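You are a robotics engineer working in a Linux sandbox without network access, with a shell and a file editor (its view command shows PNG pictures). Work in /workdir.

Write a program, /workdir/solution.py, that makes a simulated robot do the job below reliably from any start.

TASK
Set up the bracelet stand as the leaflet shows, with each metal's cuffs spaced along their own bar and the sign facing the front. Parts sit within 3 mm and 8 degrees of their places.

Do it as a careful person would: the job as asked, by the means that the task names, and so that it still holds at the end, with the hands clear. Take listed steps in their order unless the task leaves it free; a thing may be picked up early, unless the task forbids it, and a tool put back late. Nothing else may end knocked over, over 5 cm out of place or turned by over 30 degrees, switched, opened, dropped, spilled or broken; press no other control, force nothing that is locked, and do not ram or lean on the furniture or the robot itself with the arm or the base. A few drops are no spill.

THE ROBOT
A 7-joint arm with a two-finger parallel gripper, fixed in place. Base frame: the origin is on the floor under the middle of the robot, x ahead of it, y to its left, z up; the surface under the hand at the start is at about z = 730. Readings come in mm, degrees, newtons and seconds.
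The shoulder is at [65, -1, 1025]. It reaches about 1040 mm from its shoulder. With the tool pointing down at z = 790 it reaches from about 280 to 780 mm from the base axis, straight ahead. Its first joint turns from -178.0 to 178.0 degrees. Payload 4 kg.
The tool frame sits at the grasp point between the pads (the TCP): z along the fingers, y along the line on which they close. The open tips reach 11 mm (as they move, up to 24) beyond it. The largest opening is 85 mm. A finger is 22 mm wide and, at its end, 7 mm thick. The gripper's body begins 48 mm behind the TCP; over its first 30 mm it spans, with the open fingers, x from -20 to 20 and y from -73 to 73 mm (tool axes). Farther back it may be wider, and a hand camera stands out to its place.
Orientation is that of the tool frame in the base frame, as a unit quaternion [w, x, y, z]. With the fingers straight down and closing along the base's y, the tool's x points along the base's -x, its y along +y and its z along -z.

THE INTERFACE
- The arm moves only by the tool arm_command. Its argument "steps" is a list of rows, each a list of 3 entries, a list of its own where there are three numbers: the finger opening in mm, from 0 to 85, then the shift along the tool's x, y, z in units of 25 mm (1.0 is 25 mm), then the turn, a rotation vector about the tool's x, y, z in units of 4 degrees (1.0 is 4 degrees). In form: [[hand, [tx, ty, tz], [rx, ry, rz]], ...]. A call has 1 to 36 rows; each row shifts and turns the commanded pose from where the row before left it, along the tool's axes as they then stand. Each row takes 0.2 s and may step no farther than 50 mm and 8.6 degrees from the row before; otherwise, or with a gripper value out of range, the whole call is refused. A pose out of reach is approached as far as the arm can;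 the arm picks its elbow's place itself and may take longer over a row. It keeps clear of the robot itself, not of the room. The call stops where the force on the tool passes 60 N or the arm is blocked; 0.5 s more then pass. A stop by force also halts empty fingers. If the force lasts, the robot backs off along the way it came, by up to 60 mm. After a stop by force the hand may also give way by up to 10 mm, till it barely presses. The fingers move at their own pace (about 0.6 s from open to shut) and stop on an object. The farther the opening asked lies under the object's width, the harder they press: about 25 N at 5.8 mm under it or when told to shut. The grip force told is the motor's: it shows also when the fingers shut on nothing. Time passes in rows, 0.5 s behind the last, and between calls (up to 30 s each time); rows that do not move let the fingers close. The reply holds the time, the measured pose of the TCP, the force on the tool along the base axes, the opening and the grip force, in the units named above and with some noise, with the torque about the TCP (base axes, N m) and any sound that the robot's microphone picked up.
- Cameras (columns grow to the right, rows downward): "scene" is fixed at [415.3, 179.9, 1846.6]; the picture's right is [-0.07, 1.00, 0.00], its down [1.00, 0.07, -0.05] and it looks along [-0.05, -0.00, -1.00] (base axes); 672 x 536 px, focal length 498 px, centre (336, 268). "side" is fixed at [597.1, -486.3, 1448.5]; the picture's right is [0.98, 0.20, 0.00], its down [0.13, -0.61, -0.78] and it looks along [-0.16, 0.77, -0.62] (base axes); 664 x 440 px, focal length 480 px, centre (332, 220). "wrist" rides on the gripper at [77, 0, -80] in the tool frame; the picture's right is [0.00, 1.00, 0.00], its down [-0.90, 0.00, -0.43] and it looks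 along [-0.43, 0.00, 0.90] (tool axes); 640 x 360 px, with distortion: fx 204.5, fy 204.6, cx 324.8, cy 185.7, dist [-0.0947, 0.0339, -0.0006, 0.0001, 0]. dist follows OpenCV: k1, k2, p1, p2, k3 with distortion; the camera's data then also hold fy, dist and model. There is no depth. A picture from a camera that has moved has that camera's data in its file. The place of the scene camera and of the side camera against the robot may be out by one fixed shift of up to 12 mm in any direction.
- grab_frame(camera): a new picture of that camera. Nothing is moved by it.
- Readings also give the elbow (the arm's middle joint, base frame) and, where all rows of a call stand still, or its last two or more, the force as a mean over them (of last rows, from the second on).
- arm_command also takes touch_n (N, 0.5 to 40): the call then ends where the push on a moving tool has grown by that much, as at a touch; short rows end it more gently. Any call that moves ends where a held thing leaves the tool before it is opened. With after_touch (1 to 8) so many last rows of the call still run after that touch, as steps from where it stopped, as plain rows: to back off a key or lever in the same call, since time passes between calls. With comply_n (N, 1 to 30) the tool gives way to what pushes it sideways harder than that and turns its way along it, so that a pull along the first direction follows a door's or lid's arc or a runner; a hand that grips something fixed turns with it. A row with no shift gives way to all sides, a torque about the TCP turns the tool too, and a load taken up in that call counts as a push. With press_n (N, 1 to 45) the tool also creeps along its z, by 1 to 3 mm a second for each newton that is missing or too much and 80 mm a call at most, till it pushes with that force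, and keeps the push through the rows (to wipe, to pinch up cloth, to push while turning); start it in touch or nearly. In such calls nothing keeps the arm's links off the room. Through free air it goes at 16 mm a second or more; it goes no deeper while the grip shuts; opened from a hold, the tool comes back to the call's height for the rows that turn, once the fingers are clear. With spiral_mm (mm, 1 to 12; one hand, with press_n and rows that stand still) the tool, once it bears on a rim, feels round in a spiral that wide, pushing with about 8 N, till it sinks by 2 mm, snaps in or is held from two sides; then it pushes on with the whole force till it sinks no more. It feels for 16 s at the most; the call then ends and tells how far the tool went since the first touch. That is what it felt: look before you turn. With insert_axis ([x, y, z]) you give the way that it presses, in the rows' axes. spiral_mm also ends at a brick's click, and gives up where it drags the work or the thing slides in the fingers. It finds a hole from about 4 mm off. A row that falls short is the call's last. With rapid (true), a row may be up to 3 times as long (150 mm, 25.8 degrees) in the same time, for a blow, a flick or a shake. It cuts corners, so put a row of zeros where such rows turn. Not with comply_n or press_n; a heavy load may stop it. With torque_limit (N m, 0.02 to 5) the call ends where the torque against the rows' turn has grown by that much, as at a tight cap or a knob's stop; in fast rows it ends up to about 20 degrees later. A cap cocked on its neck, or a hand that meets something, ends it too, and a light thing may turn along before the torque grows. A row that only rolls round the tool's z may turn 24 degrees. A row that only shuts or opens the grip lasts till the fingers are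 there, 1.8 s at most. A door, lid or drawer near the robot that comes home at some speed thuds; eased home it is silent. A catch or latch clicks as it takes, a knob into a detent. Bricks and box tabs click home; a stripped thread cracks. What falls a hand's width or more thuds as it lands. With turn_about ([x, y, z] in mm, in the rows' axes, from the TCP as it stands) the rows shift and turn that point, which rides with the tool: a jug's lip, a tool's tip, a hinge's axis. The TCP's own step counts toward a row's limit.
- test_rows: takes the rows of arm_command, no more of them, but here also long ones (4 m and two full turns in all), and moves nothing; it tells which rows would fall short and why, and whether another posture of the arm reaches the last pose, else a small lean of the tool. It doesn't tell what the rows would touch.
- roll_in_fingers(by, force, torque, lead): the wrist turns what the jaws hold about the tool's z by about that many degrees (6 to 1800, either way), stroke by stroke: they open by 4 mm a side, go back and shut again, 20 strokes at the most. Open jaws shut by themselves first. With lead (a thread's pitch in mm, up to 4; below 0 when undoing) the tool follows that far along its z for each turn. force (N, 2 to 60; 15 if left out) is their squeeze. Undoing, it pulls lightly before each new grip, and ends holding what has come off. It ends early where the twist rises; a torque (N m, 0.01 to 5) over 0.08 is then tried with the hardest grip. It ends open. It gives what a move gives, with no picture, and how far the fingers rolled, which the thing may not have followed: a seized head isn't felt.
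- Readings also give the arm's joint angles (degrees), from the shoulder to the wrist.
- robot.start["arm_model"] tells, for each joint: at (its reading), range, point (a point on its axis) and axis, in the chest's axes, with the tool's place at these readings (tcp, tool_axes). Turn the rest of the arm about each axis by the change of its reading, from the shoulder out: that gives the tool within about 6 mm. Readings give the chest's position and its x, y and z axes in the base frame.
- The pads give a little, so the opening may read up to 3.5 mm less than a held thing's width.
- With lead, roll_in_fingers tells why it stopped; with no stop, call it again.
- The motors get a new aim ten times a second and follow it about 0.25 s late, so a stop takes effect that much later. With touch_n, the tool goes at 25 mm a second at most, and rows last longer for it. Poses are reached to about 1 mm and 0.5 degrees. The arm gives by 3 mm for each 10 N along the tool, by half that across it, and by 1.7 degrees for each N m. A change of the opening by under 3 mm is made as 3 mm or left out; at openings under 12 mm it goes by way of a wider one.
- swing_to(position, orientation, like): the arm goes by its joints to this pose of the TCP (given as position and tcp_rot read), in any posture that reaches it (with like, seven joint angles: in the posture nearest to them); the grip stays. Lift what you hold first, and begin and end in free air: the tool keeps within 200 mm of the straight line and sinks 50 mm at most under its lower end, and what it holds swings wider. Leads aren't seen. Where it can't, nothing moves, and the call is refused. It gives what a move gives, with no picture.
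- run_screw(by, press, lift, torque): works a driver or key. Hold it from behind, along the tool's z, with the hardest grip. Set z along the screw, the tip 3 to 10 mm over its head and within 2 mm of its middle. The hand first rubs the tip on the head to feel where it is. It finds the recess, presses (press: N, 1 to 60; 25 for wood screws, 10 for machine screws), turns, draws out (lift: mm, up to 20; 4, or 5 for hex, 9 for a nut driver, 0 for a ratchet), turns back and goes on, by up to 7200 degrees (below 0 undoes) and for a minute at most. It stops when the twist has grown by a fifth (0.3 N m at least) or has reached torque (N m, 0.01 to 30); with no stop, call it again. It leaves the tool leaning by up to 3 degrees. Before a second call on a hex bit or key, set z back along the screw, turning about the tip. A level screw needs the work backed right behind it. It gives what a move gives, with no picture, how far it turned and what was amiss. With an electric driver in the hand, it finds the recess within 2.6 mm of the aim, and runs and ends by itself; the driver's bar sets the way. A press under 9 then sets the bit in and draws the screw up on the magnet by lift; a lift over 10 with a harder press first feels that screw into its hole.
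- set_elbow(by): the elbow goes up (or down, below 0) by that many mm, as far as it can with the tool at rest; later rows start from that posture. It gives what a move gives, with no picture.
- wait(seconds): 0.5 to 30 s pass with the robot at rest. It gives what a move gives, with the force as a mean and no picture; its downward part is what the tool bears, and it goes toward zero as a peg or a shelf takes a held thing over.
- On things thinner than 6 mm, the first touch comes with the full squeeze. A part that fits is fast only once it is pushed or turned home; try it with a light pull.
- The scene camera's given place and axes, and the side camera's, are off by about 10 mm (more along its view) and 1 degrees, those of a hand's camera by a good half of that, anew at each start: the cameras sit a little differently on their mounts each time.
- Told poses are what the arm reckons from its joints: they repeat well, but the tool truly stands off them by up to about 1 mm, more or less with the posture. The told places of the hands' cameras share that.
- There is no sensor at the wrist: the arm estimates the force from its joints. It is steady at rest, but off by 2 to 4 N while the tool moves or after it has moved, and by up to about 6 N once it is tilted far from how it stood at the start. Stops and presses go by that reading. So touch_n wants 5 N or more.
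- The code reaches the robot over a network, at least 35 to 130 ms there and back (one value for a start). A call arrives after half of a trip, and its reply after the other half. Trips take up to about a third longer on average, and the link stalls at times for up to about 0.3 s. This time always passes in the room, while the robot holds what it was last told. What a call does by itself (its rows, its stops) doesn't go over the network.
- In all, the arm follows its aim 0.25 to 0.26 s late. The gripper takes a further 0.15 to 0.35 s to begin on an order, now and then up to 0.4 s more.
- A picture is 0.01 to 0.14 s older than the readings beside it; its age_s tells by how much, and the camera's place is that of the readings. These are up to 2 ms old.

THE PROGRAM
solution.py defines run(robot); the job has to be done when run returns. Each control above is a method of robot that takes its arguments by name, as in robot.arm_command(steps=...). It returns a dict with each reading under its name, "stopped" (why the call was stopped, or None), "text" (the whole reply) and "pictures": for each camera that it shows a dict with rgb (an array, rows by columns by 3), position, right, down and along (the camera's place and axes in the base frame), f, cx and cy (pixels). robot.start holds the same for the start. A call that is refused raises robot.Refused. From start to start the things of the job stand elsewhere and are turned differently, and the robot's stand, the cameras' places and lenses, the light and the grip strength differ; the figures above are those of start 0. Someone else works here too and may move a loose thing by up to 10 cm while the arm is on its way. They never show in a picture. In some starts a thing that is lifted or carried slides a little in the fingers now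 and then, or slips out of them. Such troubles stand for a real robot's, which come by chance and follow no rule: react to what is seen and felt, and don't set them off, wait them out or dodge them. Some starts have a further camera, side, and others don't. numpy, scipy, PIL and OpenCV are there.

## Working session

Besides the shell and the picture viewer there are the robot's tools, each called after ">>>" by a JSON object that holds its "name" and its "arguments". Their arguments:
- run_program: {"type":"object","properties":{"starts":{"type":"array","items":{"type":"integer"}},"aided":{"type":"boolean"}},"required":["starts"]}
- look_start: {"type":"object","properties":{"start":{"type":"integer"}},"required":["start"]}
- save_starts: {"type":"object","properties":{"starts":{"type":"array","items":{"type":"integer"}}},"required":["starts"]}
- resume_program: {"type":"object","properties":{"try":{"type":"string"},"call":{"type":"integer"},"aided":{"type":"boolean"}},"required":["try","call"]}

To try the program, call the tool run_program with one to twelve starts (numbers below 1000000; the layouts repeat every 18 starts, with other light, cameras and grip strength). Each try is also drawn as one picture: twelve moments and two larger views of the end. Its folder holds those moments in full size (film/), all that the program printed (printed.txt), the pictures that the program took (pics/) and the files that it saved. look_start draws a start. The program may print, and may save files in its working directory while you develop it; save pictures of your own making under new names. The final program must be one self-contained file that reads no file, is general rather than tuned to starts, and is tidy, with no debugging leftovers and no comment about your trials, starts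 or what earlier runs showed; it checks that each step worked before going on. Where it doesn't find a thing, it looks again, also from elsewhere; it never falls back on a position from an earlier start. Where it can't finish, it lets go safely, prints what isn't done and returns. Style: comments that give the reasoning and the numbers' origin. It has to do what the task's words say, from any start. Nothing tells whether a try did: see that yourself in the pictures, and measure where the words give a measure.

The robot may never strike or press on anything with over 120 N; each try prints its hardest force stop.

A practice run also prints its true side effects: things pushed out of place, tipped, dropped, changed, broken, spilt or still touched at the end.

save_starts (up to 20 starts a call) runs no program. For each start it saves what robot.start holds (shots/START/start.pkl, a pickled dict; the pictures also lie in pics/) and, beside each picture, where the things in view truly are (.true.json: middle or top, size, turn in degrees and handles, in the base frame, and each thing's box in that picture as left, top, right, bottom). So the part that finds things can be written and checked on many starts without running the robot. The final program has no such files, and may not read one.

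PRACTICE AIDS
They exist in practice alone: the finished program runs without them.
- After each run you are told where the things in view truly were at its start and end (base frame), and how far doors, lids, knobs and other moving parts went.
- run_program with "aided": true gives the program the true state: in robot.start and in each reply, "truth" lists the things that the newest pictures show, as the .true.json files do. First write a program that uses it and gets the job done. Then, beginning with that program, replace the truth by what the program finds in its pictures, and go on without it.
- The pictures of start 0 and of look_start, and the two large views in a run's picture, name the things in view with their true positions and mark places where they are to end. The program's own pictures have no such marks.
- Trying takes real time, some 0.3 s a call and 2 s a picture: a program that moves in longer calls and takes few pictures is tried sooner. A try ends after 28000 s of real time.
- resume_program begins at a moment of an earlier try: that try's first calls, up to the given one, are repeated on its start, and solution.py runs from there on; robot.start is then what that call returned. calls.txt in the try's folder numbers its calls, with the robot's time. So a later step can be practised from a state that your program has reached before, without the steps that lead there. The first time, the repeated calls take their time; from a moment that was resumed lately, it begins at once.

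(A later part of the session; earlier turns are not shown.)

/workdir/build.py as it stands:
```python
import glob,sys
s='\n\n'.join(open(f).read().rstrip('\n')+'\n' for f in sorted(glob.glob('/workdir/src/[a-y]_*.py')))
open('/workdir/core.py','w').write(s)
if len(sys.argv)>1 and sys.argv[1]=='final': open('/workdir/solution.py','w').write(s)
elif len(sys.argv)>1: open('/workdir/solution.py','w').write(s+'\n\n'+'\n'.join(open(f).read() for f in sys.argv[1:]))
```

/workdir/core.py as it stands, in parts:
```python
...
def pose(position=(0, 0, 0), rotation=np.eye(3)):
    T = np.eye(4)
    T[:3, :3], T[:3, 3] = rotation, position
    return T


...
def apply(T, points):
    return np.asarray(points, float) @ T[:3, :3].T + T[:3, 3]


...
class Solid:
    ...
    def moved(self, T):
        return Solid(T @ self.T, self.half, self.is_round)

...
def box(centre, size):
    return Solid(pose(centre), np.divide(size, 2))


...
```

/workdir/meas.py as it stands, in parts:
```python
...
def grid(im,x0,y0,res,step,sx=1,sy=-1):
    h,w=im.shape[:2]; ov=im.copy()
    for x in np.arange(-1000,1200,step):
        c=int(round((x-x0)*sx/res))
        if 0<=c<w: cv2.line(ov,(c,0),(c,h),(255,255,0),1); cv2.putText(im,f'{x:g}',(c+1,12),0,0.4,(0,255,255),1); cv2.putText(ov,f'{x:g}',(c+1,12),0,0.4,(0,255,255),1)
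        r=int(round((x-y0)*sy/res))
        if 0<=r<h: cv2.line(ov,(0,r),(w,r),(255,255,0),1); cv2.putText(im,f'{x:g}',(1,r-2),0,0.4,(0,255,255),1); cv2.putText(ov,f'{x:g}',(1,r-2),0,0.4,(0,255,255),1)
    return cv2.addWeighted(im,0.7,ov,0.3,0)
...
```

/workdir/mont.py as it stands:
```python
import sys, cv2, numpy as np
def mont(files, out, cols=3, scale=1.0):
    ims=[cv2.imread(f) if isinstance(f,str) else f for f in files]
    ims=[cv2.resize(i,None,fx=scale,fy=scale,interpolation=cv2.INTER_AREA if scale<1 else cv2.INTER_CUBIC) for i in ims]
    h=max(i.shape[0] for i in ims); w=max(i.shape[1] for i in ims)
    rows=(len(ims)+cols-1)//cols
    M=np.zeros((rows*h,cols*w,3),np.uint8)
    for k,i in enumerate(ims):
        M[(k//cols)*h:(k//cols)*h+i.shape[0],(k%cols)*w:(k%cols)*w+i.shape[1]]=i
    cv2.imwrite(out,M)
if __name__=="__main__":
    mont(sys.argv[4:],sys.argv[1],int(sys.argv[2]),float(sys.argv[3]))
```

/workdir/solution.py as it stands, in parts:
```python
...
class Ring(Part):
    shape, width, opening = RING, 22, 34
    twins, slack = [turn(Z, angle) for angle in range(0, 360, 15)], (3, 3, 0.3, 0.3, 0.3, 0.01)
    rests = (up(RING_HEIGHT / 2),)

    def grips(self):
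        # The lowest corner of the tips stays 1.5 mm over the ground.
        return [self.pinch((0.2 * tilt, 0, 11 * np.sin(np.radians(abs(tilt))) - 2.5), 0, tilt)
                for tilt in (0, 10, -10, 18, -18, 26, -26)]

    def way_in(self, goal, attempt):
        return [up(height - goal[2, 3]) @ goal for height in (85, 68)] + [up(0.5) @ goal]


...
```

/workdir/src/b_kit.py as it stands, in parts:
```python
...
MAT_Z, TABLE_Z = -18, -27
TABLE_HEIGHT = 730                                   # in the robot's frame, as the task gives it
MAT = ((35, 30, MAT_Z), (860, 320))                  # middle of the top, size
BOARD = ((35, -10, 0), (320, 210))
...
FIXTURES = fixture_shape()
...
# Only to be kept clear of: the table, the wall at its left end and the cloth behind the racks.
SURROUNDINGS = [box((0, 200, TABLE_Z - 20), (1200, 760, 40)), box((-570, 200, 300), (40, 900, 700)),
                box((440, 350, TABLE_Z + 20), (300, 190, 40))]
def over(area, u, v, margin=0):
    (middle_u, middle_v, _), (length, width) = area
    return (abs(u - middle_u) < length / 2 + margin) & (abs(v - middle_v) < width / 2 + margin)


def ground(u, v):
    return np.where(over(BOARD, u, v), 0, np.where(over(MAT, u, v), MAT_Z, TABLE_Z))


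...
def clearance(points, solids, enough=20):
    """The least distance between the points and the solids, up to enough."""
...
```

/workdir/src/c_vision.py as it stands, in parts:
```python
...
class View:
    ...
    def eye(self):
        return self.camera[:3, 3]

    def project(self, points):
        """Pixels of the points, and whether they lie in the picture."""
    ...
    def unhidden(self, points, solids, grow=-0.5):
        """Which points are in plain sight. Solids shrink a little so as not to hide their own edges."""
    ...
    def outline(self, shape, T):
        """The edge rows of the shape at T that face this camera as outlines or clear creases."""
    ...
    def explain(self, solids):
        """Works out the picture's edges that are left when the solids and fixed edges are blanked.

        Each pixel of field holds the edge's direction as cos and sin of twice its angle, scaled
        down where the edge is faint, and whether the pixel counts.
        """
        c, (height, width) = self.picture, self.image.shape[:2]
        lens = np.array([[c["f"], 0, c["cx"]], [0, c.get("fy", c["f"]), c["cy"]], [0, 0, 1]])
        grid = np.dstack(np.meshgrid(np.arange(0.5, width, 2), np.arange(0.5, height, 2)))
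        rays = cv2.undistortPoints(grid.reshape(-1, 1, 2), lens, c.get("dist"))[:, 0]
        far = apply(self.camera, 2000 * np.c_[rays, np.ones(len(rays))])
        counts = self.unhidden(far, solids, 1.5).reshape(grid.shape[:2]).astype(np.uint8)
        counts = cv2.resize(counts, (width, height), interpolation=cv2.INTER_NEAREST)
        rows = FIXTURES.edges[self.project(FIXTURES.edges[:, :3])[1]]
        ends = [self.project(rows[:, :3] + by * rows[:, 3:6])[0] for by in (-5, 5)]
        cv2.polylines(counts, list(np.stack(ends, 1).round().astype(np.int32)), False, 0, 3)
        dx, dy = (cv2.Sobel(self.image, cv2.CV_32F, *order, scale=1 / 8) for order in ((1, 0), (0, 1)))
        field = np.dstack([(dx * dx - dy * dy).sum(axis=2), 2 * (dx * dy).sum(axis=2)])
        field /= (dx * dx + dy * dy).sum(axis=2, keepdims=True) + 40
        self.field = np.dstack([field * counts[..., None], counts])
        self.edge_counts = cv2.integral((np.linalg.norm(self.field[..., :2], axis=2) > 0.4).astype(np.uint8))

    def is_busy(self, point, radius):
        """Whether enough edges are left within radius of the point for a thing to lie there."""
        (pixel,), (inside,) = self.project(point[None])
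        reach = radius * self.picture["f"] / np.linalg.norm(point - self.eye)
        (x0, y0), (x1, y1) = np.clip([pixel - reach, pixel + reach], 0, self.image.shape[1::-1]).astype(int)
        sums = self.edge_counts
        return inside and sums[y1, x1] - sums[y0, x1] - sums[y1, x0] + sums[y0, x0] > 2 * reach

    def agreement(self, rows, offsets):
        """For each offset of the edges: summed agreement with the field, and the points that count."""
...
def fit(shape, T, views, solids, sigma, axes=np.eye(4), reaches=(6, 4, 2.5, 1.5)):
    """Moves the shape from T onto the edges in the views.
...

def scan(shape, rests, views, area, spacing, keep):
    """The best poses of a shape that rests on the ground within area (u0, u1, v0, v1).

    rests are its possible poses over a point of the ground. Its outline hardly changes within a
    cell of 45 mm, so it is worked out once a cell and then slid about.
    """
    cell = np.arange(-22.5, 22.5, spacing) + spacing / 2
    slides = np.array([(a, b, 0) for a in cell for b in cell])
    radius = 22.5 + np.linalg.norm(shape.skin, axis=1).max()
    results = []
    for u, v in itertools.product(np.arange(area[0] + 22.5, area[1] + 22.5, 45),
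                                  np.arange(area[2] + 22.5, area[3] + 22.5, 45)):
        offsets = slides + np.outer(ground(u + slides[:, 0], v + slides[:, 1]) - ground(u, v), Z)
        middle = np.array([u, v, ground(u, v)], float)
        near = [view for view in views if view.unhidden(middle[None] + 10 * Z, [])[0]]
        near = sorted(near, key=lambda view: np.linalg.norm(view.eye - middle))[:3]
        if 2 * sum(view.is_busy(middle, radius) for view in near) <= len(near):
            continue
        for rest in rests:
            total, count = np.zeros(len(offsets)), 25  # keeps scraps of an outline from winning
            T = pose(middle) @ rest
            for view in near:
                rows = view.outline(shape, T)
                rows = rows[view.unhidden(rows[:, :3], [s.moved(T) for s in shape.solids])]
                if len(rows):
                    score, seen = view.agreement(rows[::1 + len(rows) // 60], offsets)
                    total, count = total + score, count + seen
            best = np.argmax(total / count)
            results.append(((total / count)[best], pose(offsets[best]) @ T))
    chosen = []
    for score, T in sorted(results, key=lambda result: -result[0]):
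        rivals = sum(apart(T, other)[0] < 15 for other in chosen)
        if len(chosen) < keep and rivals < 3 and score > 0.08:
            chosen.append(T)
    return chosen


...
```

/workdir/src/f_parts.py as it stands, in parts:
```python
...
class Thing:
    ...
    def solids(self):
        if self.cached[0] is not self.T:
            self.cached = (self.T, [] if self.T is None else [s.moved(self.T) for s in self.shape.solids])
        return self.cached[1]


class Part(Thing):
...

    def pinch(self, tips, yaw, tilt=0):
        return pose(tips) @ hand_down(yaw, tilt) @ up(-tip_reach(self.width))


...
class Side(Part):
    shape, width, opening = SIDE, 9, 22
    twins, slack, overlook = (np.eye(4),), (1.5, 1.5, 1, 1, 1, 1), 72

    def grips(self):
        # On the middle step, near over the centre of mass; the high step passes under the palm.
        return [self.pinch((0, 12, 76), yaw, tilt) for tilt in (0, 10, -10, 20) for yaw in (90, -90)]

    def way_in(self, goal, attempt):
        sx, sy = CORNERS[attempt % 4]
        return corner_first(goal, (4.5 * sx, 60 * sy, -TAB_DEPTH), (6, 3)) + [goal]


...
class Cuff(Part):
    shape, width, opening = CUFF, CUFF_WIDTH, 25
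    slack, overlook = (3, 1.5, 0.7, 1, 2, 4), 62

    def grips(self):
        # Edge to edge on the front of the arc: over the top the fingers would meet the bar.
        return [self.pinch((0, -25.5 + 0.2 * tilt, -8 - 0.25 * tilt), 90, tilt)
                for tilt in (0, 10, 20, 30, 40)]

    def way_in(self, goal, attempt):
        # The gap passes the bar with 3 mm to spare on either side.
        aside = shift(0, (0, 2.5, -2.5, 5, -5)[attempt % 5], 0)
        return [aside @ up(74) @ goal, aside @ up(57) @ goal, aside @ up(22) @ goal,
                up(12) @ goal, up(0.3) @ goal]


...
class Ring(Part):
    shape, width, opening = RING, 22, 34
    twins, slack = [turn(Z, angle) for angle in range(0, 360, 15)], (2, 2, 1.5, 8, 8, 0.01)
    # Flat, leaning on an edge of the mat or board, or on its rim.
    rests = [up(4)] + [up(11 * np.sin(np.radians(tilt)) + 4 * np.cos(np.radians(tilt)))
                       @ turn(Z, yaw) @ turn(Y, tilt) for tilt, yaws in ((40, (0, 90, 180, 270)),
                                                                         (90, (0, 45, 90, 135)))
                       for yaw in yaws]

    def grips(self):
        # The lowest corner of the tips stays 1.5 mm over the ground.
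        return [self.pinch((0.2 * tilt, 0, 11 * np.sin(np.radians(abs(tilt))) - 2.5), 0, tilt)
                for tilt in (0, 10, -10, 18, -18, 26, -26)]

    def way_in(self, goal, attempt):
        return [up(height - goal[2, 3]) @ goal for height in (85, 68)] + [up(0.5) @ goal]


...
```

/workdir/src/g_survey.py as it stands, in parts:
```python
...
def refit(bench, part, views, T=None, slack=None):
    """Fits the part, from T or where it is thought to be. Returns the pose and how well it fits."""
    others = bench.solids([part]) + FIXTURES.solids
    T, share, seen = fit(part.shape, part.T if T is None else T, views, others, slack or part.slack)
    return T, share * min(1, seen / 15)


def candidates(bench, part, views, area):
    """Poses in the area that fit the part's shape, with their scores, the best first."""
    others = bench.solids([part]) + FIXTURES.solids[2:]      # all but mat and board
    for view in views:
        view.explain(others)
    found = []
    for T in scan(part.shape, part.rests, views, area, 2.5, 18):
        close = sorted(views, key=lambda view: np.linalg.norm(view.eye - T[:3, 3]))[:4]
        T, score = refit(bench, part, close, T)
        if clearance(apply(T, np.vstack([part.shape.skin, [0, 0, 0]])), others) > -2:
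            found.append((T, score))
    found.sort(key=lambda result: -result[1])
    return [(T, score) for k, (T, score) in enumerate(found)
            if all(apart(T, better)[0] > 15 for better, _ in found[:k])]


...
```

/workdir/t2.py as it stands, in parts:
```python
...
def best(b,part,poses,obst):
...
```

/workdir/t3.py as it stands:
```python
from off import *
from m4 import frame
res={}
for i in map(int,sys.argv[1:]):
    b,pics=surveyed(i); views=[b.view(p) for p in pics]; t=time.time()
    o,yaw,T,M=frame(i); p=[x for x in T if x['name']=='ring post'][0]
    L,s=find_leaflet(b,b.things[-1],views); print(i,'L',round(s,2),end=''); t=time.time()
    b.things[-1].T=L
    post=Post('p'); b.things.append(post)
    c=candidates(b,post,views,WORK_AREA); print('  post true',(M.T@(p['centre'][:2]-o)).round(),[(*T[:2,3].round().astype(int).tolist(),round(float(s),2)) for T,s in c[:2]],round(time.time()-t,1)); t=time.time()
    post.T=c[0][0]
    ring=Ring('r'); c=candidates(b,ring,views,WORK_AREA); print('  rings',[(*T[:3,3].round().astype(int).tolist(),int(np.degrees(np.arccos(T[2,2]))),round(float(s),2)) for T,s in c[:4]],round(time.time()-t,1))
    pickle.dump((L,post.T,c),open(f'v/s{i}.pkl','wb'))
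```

View /workdir/v/a.png

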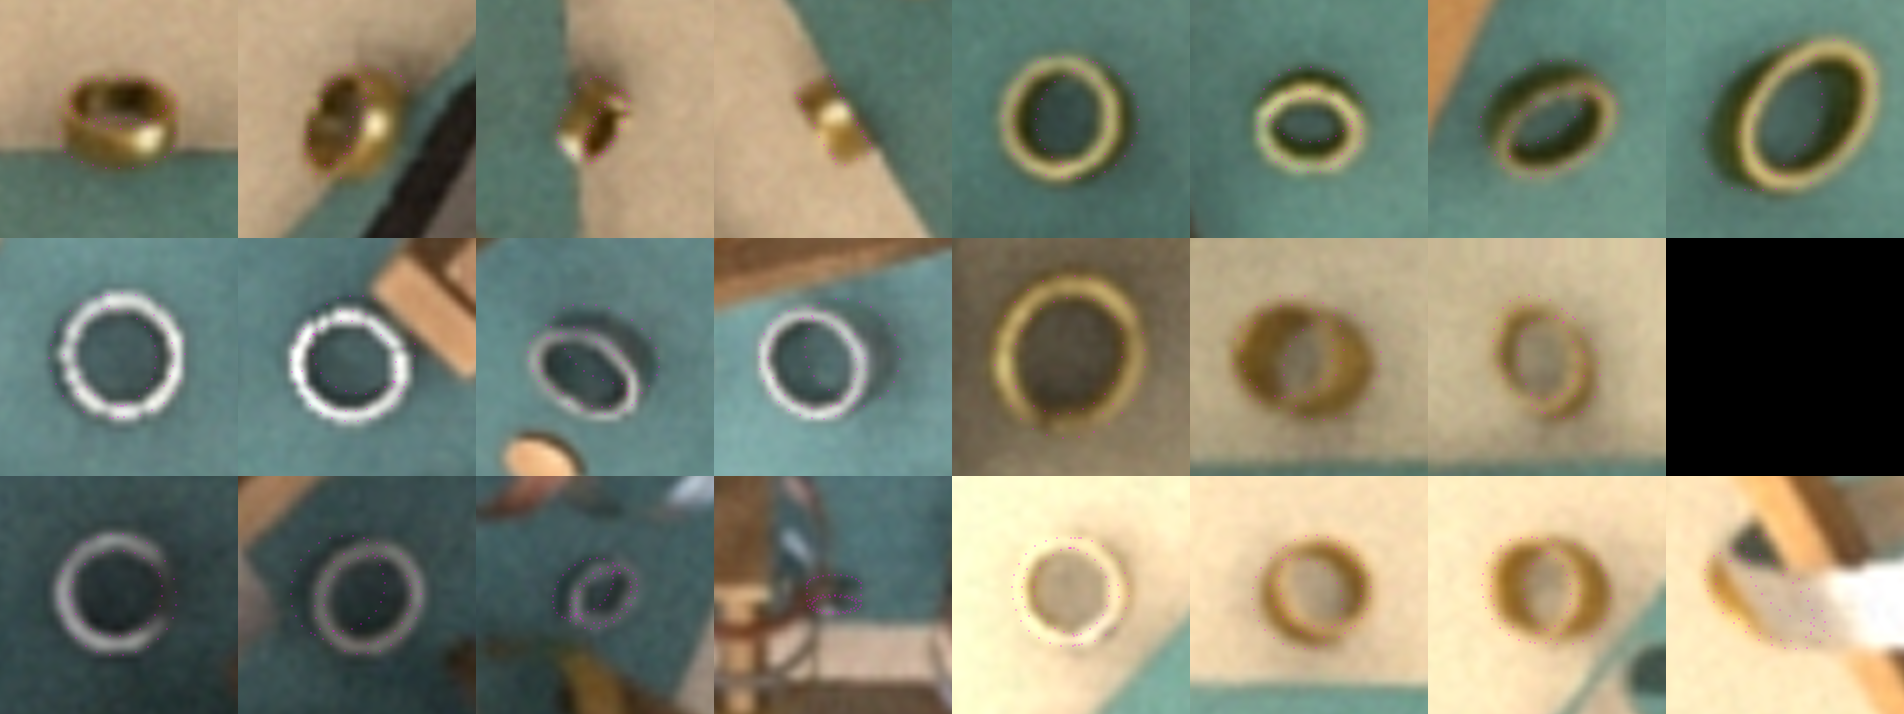

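View /workdir/v/b.png

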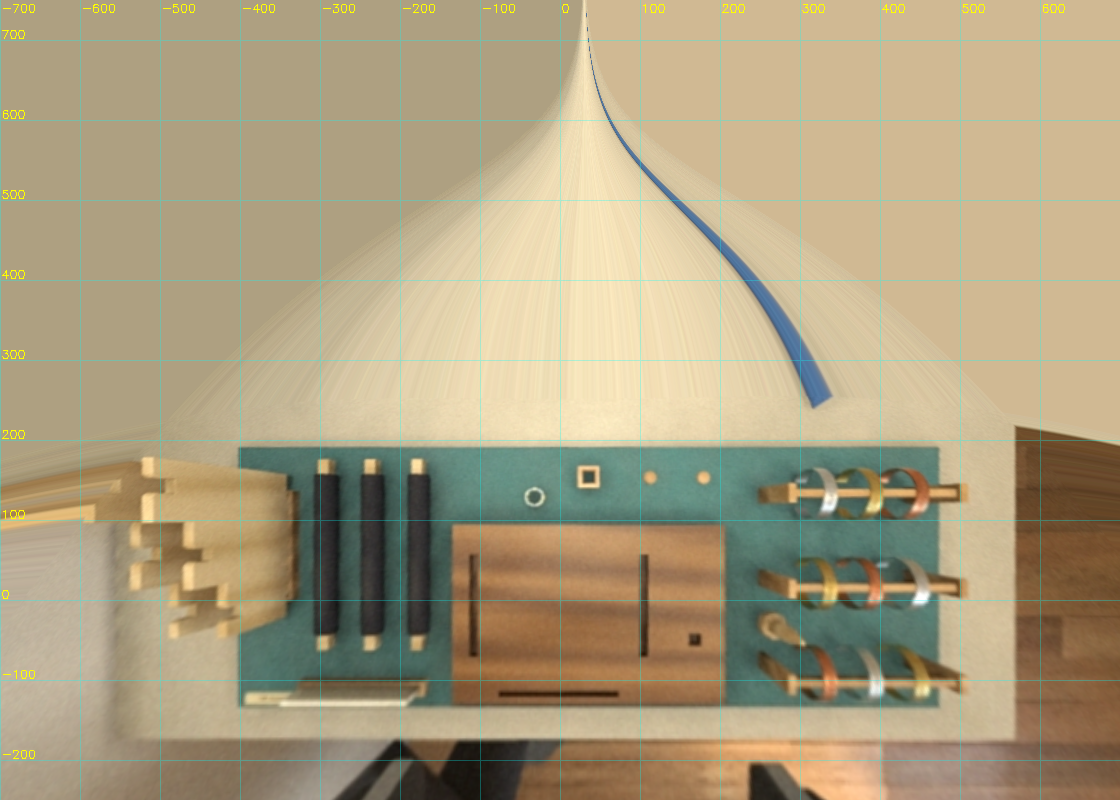

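```bash
cd /workdir && python3 - <<'E'
s=open('src/c_vision.py').read()
s=s.replace('''        """Works out the picture's edges that are left when the solids and fixed edges are blanked.

        Each pixel''','''        """Works out the edges that are left on the table when all that is known is blanked out.

        Each pixel''')
s=s.replace('''        far = apply(self.camera, 2000 * np.c_[rays, np.ones(len(rays))])
        counts = self.unhidden(far, solids, 1.5).reshape(grid.shape[:2]).astype(np.uint8)
        counts = cv2.resize(counts, (width, height), interpolation=cv2.INTER_NEAREST)
''','''        rays = np.c_[rays, np.ones(len(rays))] @ self.camera[:3, :3].T
        ends = self.eye + rays * (self.eye[2] - TABLE_Z) / np.maximum(-rays[:, 2:], 0.05)
        counts = self.unhidden(ends, solids, 1.5) & over(TABLE, ends[:, 0], ends[:, 1], -3)
        counts = cv2.resize(counts.reshape(grid.shape[:2]).astype(np.uint8), (width, height),
                            interpolation=cv2.INTER_NEAREST)
        r, g, b = np.moveaxis(self.image + 4, 2, 0)
        cloth = cv2.morphologyEx(np.uint8((b > 1.15 * g) & (b > 1.4 * r)), cv2.MORPH_CLOSE, np.ones((9, 9)))
        counts[cv2.dilate(cv2.erode(cloth, np.ones((3, 3))), np.ones((9, 9))) > 0] = 0
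''')
s=s.replace('''        ends = [self.project(rows[:, :3] + by * rows[:, 3:6])[0] for by in (-5, 5)]
        cv2.polylines(counts, list(np.stack(ends, 1).round().astype(np.int32)), False, 0, 3)''','''        lines = [self.project(rows[:, :3] + by * rows[:, 3:6])[0] for by in (-5, 5)]
        cv2.polylines(counts, list(np.stack(lines, 1).round().astype(np.int32)), False, 0, 3)''')
a=s.index('def scan')
s=s[:a]+'''def likeness(shape, T, views, solids, offsets=np.zeros((1, 3))):
    """How well the leftover edges in the views show the shape at T, for each offset; 1 at best."""
    in_the_way = solids + [s.moved(T) for s in shape.solids]
    total, count = np.zeros(len(offsets)), 25        # keeps scraps of an outline from winning
    for view in views:
        rows = view.outline(shape, T)
        rows = rows[view.unhidden(rows[:, :3], in_the_way)]
        if len(rows):
            score, seen = view.agreement(rows[::1 + len(rows) // 60], offsets)
            total, count = total + score, count + seen
    return total / count


def nearest(views, point, count):
    showing = [view for view in views if view.unhidden(point[None], [])[0]]
    return sorted(showing, key=lambda view: np.linalg.norm(view.eye - point))[:count]


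'''+s[a:]
a=s.index('        near = [view for view in views if view.unhidden(middle'); b=s.index('    chosen = []')
s=s[:a]+'''        near = nearest(views, middle + 10 * Z, 3)
        if 2 * sum(view.is_busy(middle, radius) for view in near) > len(near):
            for rest in rests:
                scores = likeness(shape, pose(middle) @ rest, near, [], offsets)
                results.append((scores.max(), pose(middle + offsets[scores.argmax()]) @ rest))
'''+s[b:]
open('src/c_vision.py','w').write(s)
s=open('src/b_kit.py').read()
s=s.replace("MAT = ((35, 30, MAT_Z), (860, 320))                  # middle of the top, size","TABLE = ((0, 215, TABLE_Z), (1134, 780))              # middle of the top, size\nMAT = ((35, 30, MAT_Z), (860, 320))")
s=s.replace("box((0, 200, TABLE_Z - 20), (1200, 760, 40))","box(TABLE[0] - 20 * Z, (*TABLE[1], 40))")
open('src/b_kit.py','w').write(s)
s=open('src/g_survey.py').read()
s=s.replace('''        close = sorted(views, key=lambda view: np.linalg.norm(view.eye - T[:3, 3]))[:4]
        T, score = refit(bench, part, close, T)
        if clearance(apply(T, np.vstack([part.shape.skin, [0, 0, 0]])), others) > -2:
            found.append((T, score))
''','''        close = nearest(views, T[:3, 3], 4)
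        T = fit(part.shape, T, close, others + FIXTURES.solids[:2], part.slack(T), reaches=(3, 2, 1.5))[0]
        if can_rest(part, T, others):
            found.append((T, likeness(part.shape, T, close, others)[0]))
''')
s=s.replace('''def candidates(''','''def can_rest(part, T, others):
    """Whether the pose is free of other things and, if it leans, has something to lean on."""
    points = apply(T, np.vstack([part.shape.skin, [0, 0, 0]]))
    room, levels = clearance(points, others), ground(points[:, 0], points[:, 1])
    leans = np.abs(T[2, :3]).max() < np.cos(np.radians(15))
    return room > -2 and (not leans or room < 2 or np.ptp(levels) > 0)


def candidates(''')
s=s.replace("slack or part.slack)","slack or part.slack(part.T))")
open('src/g_survey.py','w').write(s)
s=open('src/f_parts.py').read()
s=s.replace("twins, slack","twins, play").replace("slack, overlook = (3, 1.5","play, overlook = (3, 1.5")
s=s.replace('''    def pinch(self''','''    def slack(self, T):
        """How far it may be off along and about its axes, when it is about at T."""
        return self.play if T[2, 2] > np.cos(np.radians(12)) else (2, 2, 2, 6, 6, 6)

    def pinch(self''')
s=s.replace("(2, 2, 1.5, 8, 8, 0.01)","(3, 3, 0.3, 0.3, 0.3, 0.01)")
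open('src/f_parts.py','w').write(s)
E
export OMP_NUM_THREADS=1; python3 build.py; (python3 t3.py 0 1 2 3 4 5 6 7 8 > v/o1.txt 2>&1 &  python3 t3.py 9 10 11 12 13 14 15 16 17 > v/o2.txt 2>&1; wait); cat v/o1.txt v/o2.txt
```

```text
0 L 0.99  post true [236. 167.] [(236, 168, 0.45), (478, 290, 0.19)] 4.5
  rings [(66, 179, -14, 0, 0.61), (128, -154, -23, 0, 0.35), (-399, -74, -16, 41, 0.35), (-390, -61, -7, 40, 0.32)] 13.0
1 L 0.94  post true [  18. -151.] [(18, -151, 0.34), (468, 293, 0.24)] 3.4
  rings [(273, 211, -23, 0, 0.49), (236, -92, -14, 0, 0.48), (519, 299, -15, 84, 0.22), (487, 296, -15, 84, 0.18)] 9.9
2 L 1.0  post true [214. 160.] [(213, 160, 0.58), (504, 299, 0.21)] 4.0
  rings [(-8, 156, -14, 0, 0.62), (315, 90, -14, 0, 0.56), (470, 288, -16, 84, 0.39), (-1, 261, -13, 52, 0.15)] 9.1
3 L 1.0  post true [ 12. 162.] [(12, 162, 0.56), (477, 291, 0.25)] 4.0
  rings [(-34, 131, -14, 0, 0.68), (128, 175, -14, 0, 0.54), (13, 271, -16, 57, 0.31), (-99, 267, -18, 45, 0.29)] 10.7
4 L 1.0  post true [ 177. -152.] [(177, -153, 0.35), (475, 293, 0.27)] 3.7
  rings [(152, 220, -23, 0, 0.62), (414, -34, -14, 0, 0.46), (494, 291, -15, 86, 0.37), (510, 296, -17, 90, 0.31)] 9.9
5 L 1.0  post true [-16. 169.] [(-16, 169, 0.55), (478, 293, 0.32)] 3.4
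  rings [(194, 135, -14, 0, 0.61), (270, -163, -23, 0, 0.41), (492, 293, -15, 88, 0.38), (457, 288, -16, 83, 0.31)] 8.8
6 L 0.99  post true [236. 161.] [(236, 161, 0.57), (457, 293, 0.25)] 3.1
  rings [(78, 129, -14, 0, 0.69), (430, 169, -14, 0, 0.5), (489, 292, -16, 89, 0.43)] 8.8
7 L 1.0  post true [-135.  222.] [(-135, 222, 0.47), (476, 290, 0.28)] 3.2
  rings [(433, 67, -14, 0, 0.68), (203, 127, -14, 0, 0.61), (114, 283, -15, 56, 0.28)] 10.3
8 L 1.0  post true [251. -23.] [(251, -23, 0.54), (478, 293, 0.36)] 3.1
  rings [(-30, 128, -14, 0, 0.64), (261, 332, -23, 0, 0.5), (471, 287, -15, 86, 0.34), (111, 151, -14, 0, 0.33)] 9.7
9 L 1.0  post true [-129.  235.] [(-128, 235, 0.5), (482, 293, 0.26)] 4.0
  rings [(260, 212, -23, 0, 0.63), (520, 93, -23, 0, 0.52), (110, 151, -14, 0, 0.4), (267, -87, -9, 93, 0.36)] 12.8
10 L 0.99  post true [198. 209.] [(198, 208, 0.44), (480, 294, 0.31)] 3.8
  rings [(-144, 212, -23, 0, 0.61), (315, 101, -14, 0, 0.55), (472, 289, -17, 84, 0.34), (-261, -119, -9, 90, 0.2)] 10.9
11 L 1.0  post true [-196.  218.] [(-195, 219, 0.39), (468, 295, 0.23)] 4.1
  rings [(-58, 167, -14, 0, 0.56), (122, 196, -17, 43, 0.45), (486, 289, -17, 92, 0.29), (-98, 251, -15, 51, 0.2)] 11.0
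12 L 0.98  post true [-53. 175.] [(-53, 175, 0.5), (461, 294, 0.22)] 3.9
  rings [(361, 196, -18, 41, 0.49), (235, 199, -19, 36, 0.42), (491, 284, -15, 91, 0.31), (-73, 265, -16, 44, 0.23)] 9.5
13 L 0.96  post true [ 80. 164.] [(80, 164, 0.53), (475, 292, 0.31)] 3.5
  rings [(-95, 181, -14, 0, 0.66), (42, 242, -23, 0, 0.56), (-57, 286, -14, 42, 0.27), (512, 297, -15, 85, 0.26)] 9.9
14 L 0.99  post true [216. 226.] [(216, 226, 0.48), (474, 294, 0.3)] 3.6
  rings [(-82, 162, -14, 0, 0.66), (298, -160, -23, 0, 0.41), (475, 289, -16, 86, 0.33)] 9.2
15 L 0.99  post true [ 62. 201.] [(62, 201, 0.51), (483, 293, 0.29)] 3.2
  rings [(-58, 145, -14, 0, 0.66), (177, 224, -23, 0, 0.56), (509, 297, -15, 88, 0.32)] 9.6
16 L 1.0  post true [ 119. -151.] [(119, -151, 0.4), (476, 293, 0.27)] 3.1
  rings [(219, 220, -23, 0, 0.66), (-129, 189, -14, 0, 0.65), (512, 298, -15, 87, 0.27), (103, -148, -18, 36, 0.27)] 8.9
17 L 0.99  post true [156. 142.] [(156, 142, 0.51), (480, 295, 0.26)] 3.1
  rings [(-92, 178, -14, 0, 0.66), (50, -150, -23, 0, 0.42), (440, 294, -17, 78, 0.31), (107, 149, -14, 0, 0.21)] 9.4
```

```bash
cd /workdir && ls && ls src runs && wc -l src/*.py *.py && cat build.py dbg.py off.py
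```

```text
build.py
cal7.pkl
core.py
dbg.py
exp1.py
exp2.py
exp3.py
exp4.py
lib0.py
m1.py
m2.py
m3.py
m4.py
m5.py
m6.py
meas.py
mont.py
off.py
pics
runs
shots
solution.py
src
start0
t1.py
t2.py
t3.py
t4.py
v
x_survey.py
runs:
002_start7
003_start7
004_start7
005_start7
006_start0
007_start7
008_start2
008_start6
009_start0
009_start1
009_start10
009_start11
009_start12
009_start3
009_start4
009_start5
009_start6
009_start7
009_start8
009_start9
010_start13
010_start14
010_start15
010_start16
010_start17
010_start2

src:
a_geometry.py
b_kit.py
c_vision.py
d_arm.py
e_bench.py
f_parts.py
g_survey.py
   214 src/a_geometry.py
   163 src/b_kit.py
   253 src/c_vision.py
   121 src/d_arm.py
   171 src/e_bench.py
   154 src/f_parts.py
    83 src/g_survey.py
     5 build.py
  1163 core.py
    29 dbg.py
    18 exp1.py
    27 exp2.py
    17 exp3.py
    40 exp4.py
    64 lib0.py
    15 m1.py
    11 m2.py
    12 m3.py
    25 m4.py
    51 m5.py
    24 m6.py
   103 meas.py
    12 mont.py
    26 off.py
  1148 solution.py
    11 t1.py
    30 t2.py
    13 t3.py
    15 t4.py
    15 x_survey.py
  4033 total
import glob,sys
s='\n\n'.join(open(f).read().rstrip('\n')+'\n' for f in sorted(glob.glob('/workdir/src/[a-y]_*.py')))
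open('/workdir/core.py','w').write(s)
if len(sys.argv)>1 and sys.argv[1]=='final': open('/workdir/solution.py','w').write(s)
elif len(sys.argv)>1: open('/workdir/solution.py','w').write(s+'\n\n'+'\n'.join(open(f).read() for f in sys.argv[1:]))
# ======== practice only
import pickle, time as _time, traceback, copy, os
class Recorder:
    def __init__(s, robot, replay=()):
        s.robot, s.log, s.replay = robot, [], list(replay)
        s.start = robot.start
        if s.replay: s.start = s.replay.pop(0)[2]
        s.log.append(('start', {}, s.start)); s.t0=_time.time()
    def __getattr__(s, name):
        if name == 'Refused': return s.robot.Refused
        def call(**k):
            r = s.replay.pop(0)[2] if s.replay else getattr(s.robot, name)(**k)
            s.log.append((name, k, r))
            return r
        return call
    def save(s):
        out=[]
        for n,k,r in s.log:
            r=dict(r)
            if r.get('pictures'):
                r['pictures']={c:dict(p,rgb=cv2.imencode('.png',p['rgb'])[1]) for c,p in r['pictures'].items()}
            out.append((n,k,r))
        pickle.dump(out,open('log.pkl','wb'))
def load_log(f):
    log=pickle.load(open(f,'rb'))
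    for n,k,r in log:
        for p in (r.get('pictures') or {}).values(): p['rgb']=cv2.imdecode(p['rgb'],1)
    return log
np.set_printoptions(precision=2,suppress=True,linewidth=200)
from core import *
exec(open('/workdir/dbg.py').read())
from mont import mont
import glob,time,sys
def kit():
    sides=[Side('s',shift(*p,-4.5)) for p in SIDE_HOLDERS]
    bars=[Bar('b',shift(u,60,-6)@turn(Z,90)) for u in (-167,-222,-277)]
    cuffs=[Cuff('c',shift(u,v,17)) for v in RACK_V for u in RACK_PLACES]
    return sides+bars+cuffs+[Sign('sign',shift(*SIGN_HOLDER,-18)),Thing('leaflet',LEAFLET,shift(50,230,TABLE_Z))]
def surveyed(i):
    f=sorted(glob.glob(f'/workdir/runs/0[01][90]_start{i}/log.pkl'))[-1]
    log=load_log(f)
    class R: start=log[0][2]
    b=Bench(R); b.things=kit(); pics=[r['pictures']['wrist'] for n,k,r in log if n=='grab_frame']
    b.frame=find_mat(pics[:1]); b.calibrate(pics)
    return b,pics
def overlay(view,items,solids=(),sc=2,crop=None):
    im=cv2.resize(view.picture['rgb'][...,::-1],None,fx=sc,fy=sc,interpolation=cv2.INTER_CUBIC); allp=[]
    for shape,T in items:
        rows=view.outline(shape,T); rows=rows[view.unhidden(rows[:,:3],list(solids)+[s.moved(T) for s in shape.solids])]
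        for x,y in (view.project(rows[:,:3])[0]+0.5)*sc-0.5:
            im[int(round(y)),int(round(x))]=(255,0,255)
    if crop is not None:
        c=((view.project(np.array(crop[0],float)[None])[0][0]+0.5)*sc).astype(int); h=crop[1]*sc
        im=cv2.getRectSubPix(im,(2*h,2*h),(float(c[0]),float(c[1])))
    return im
```

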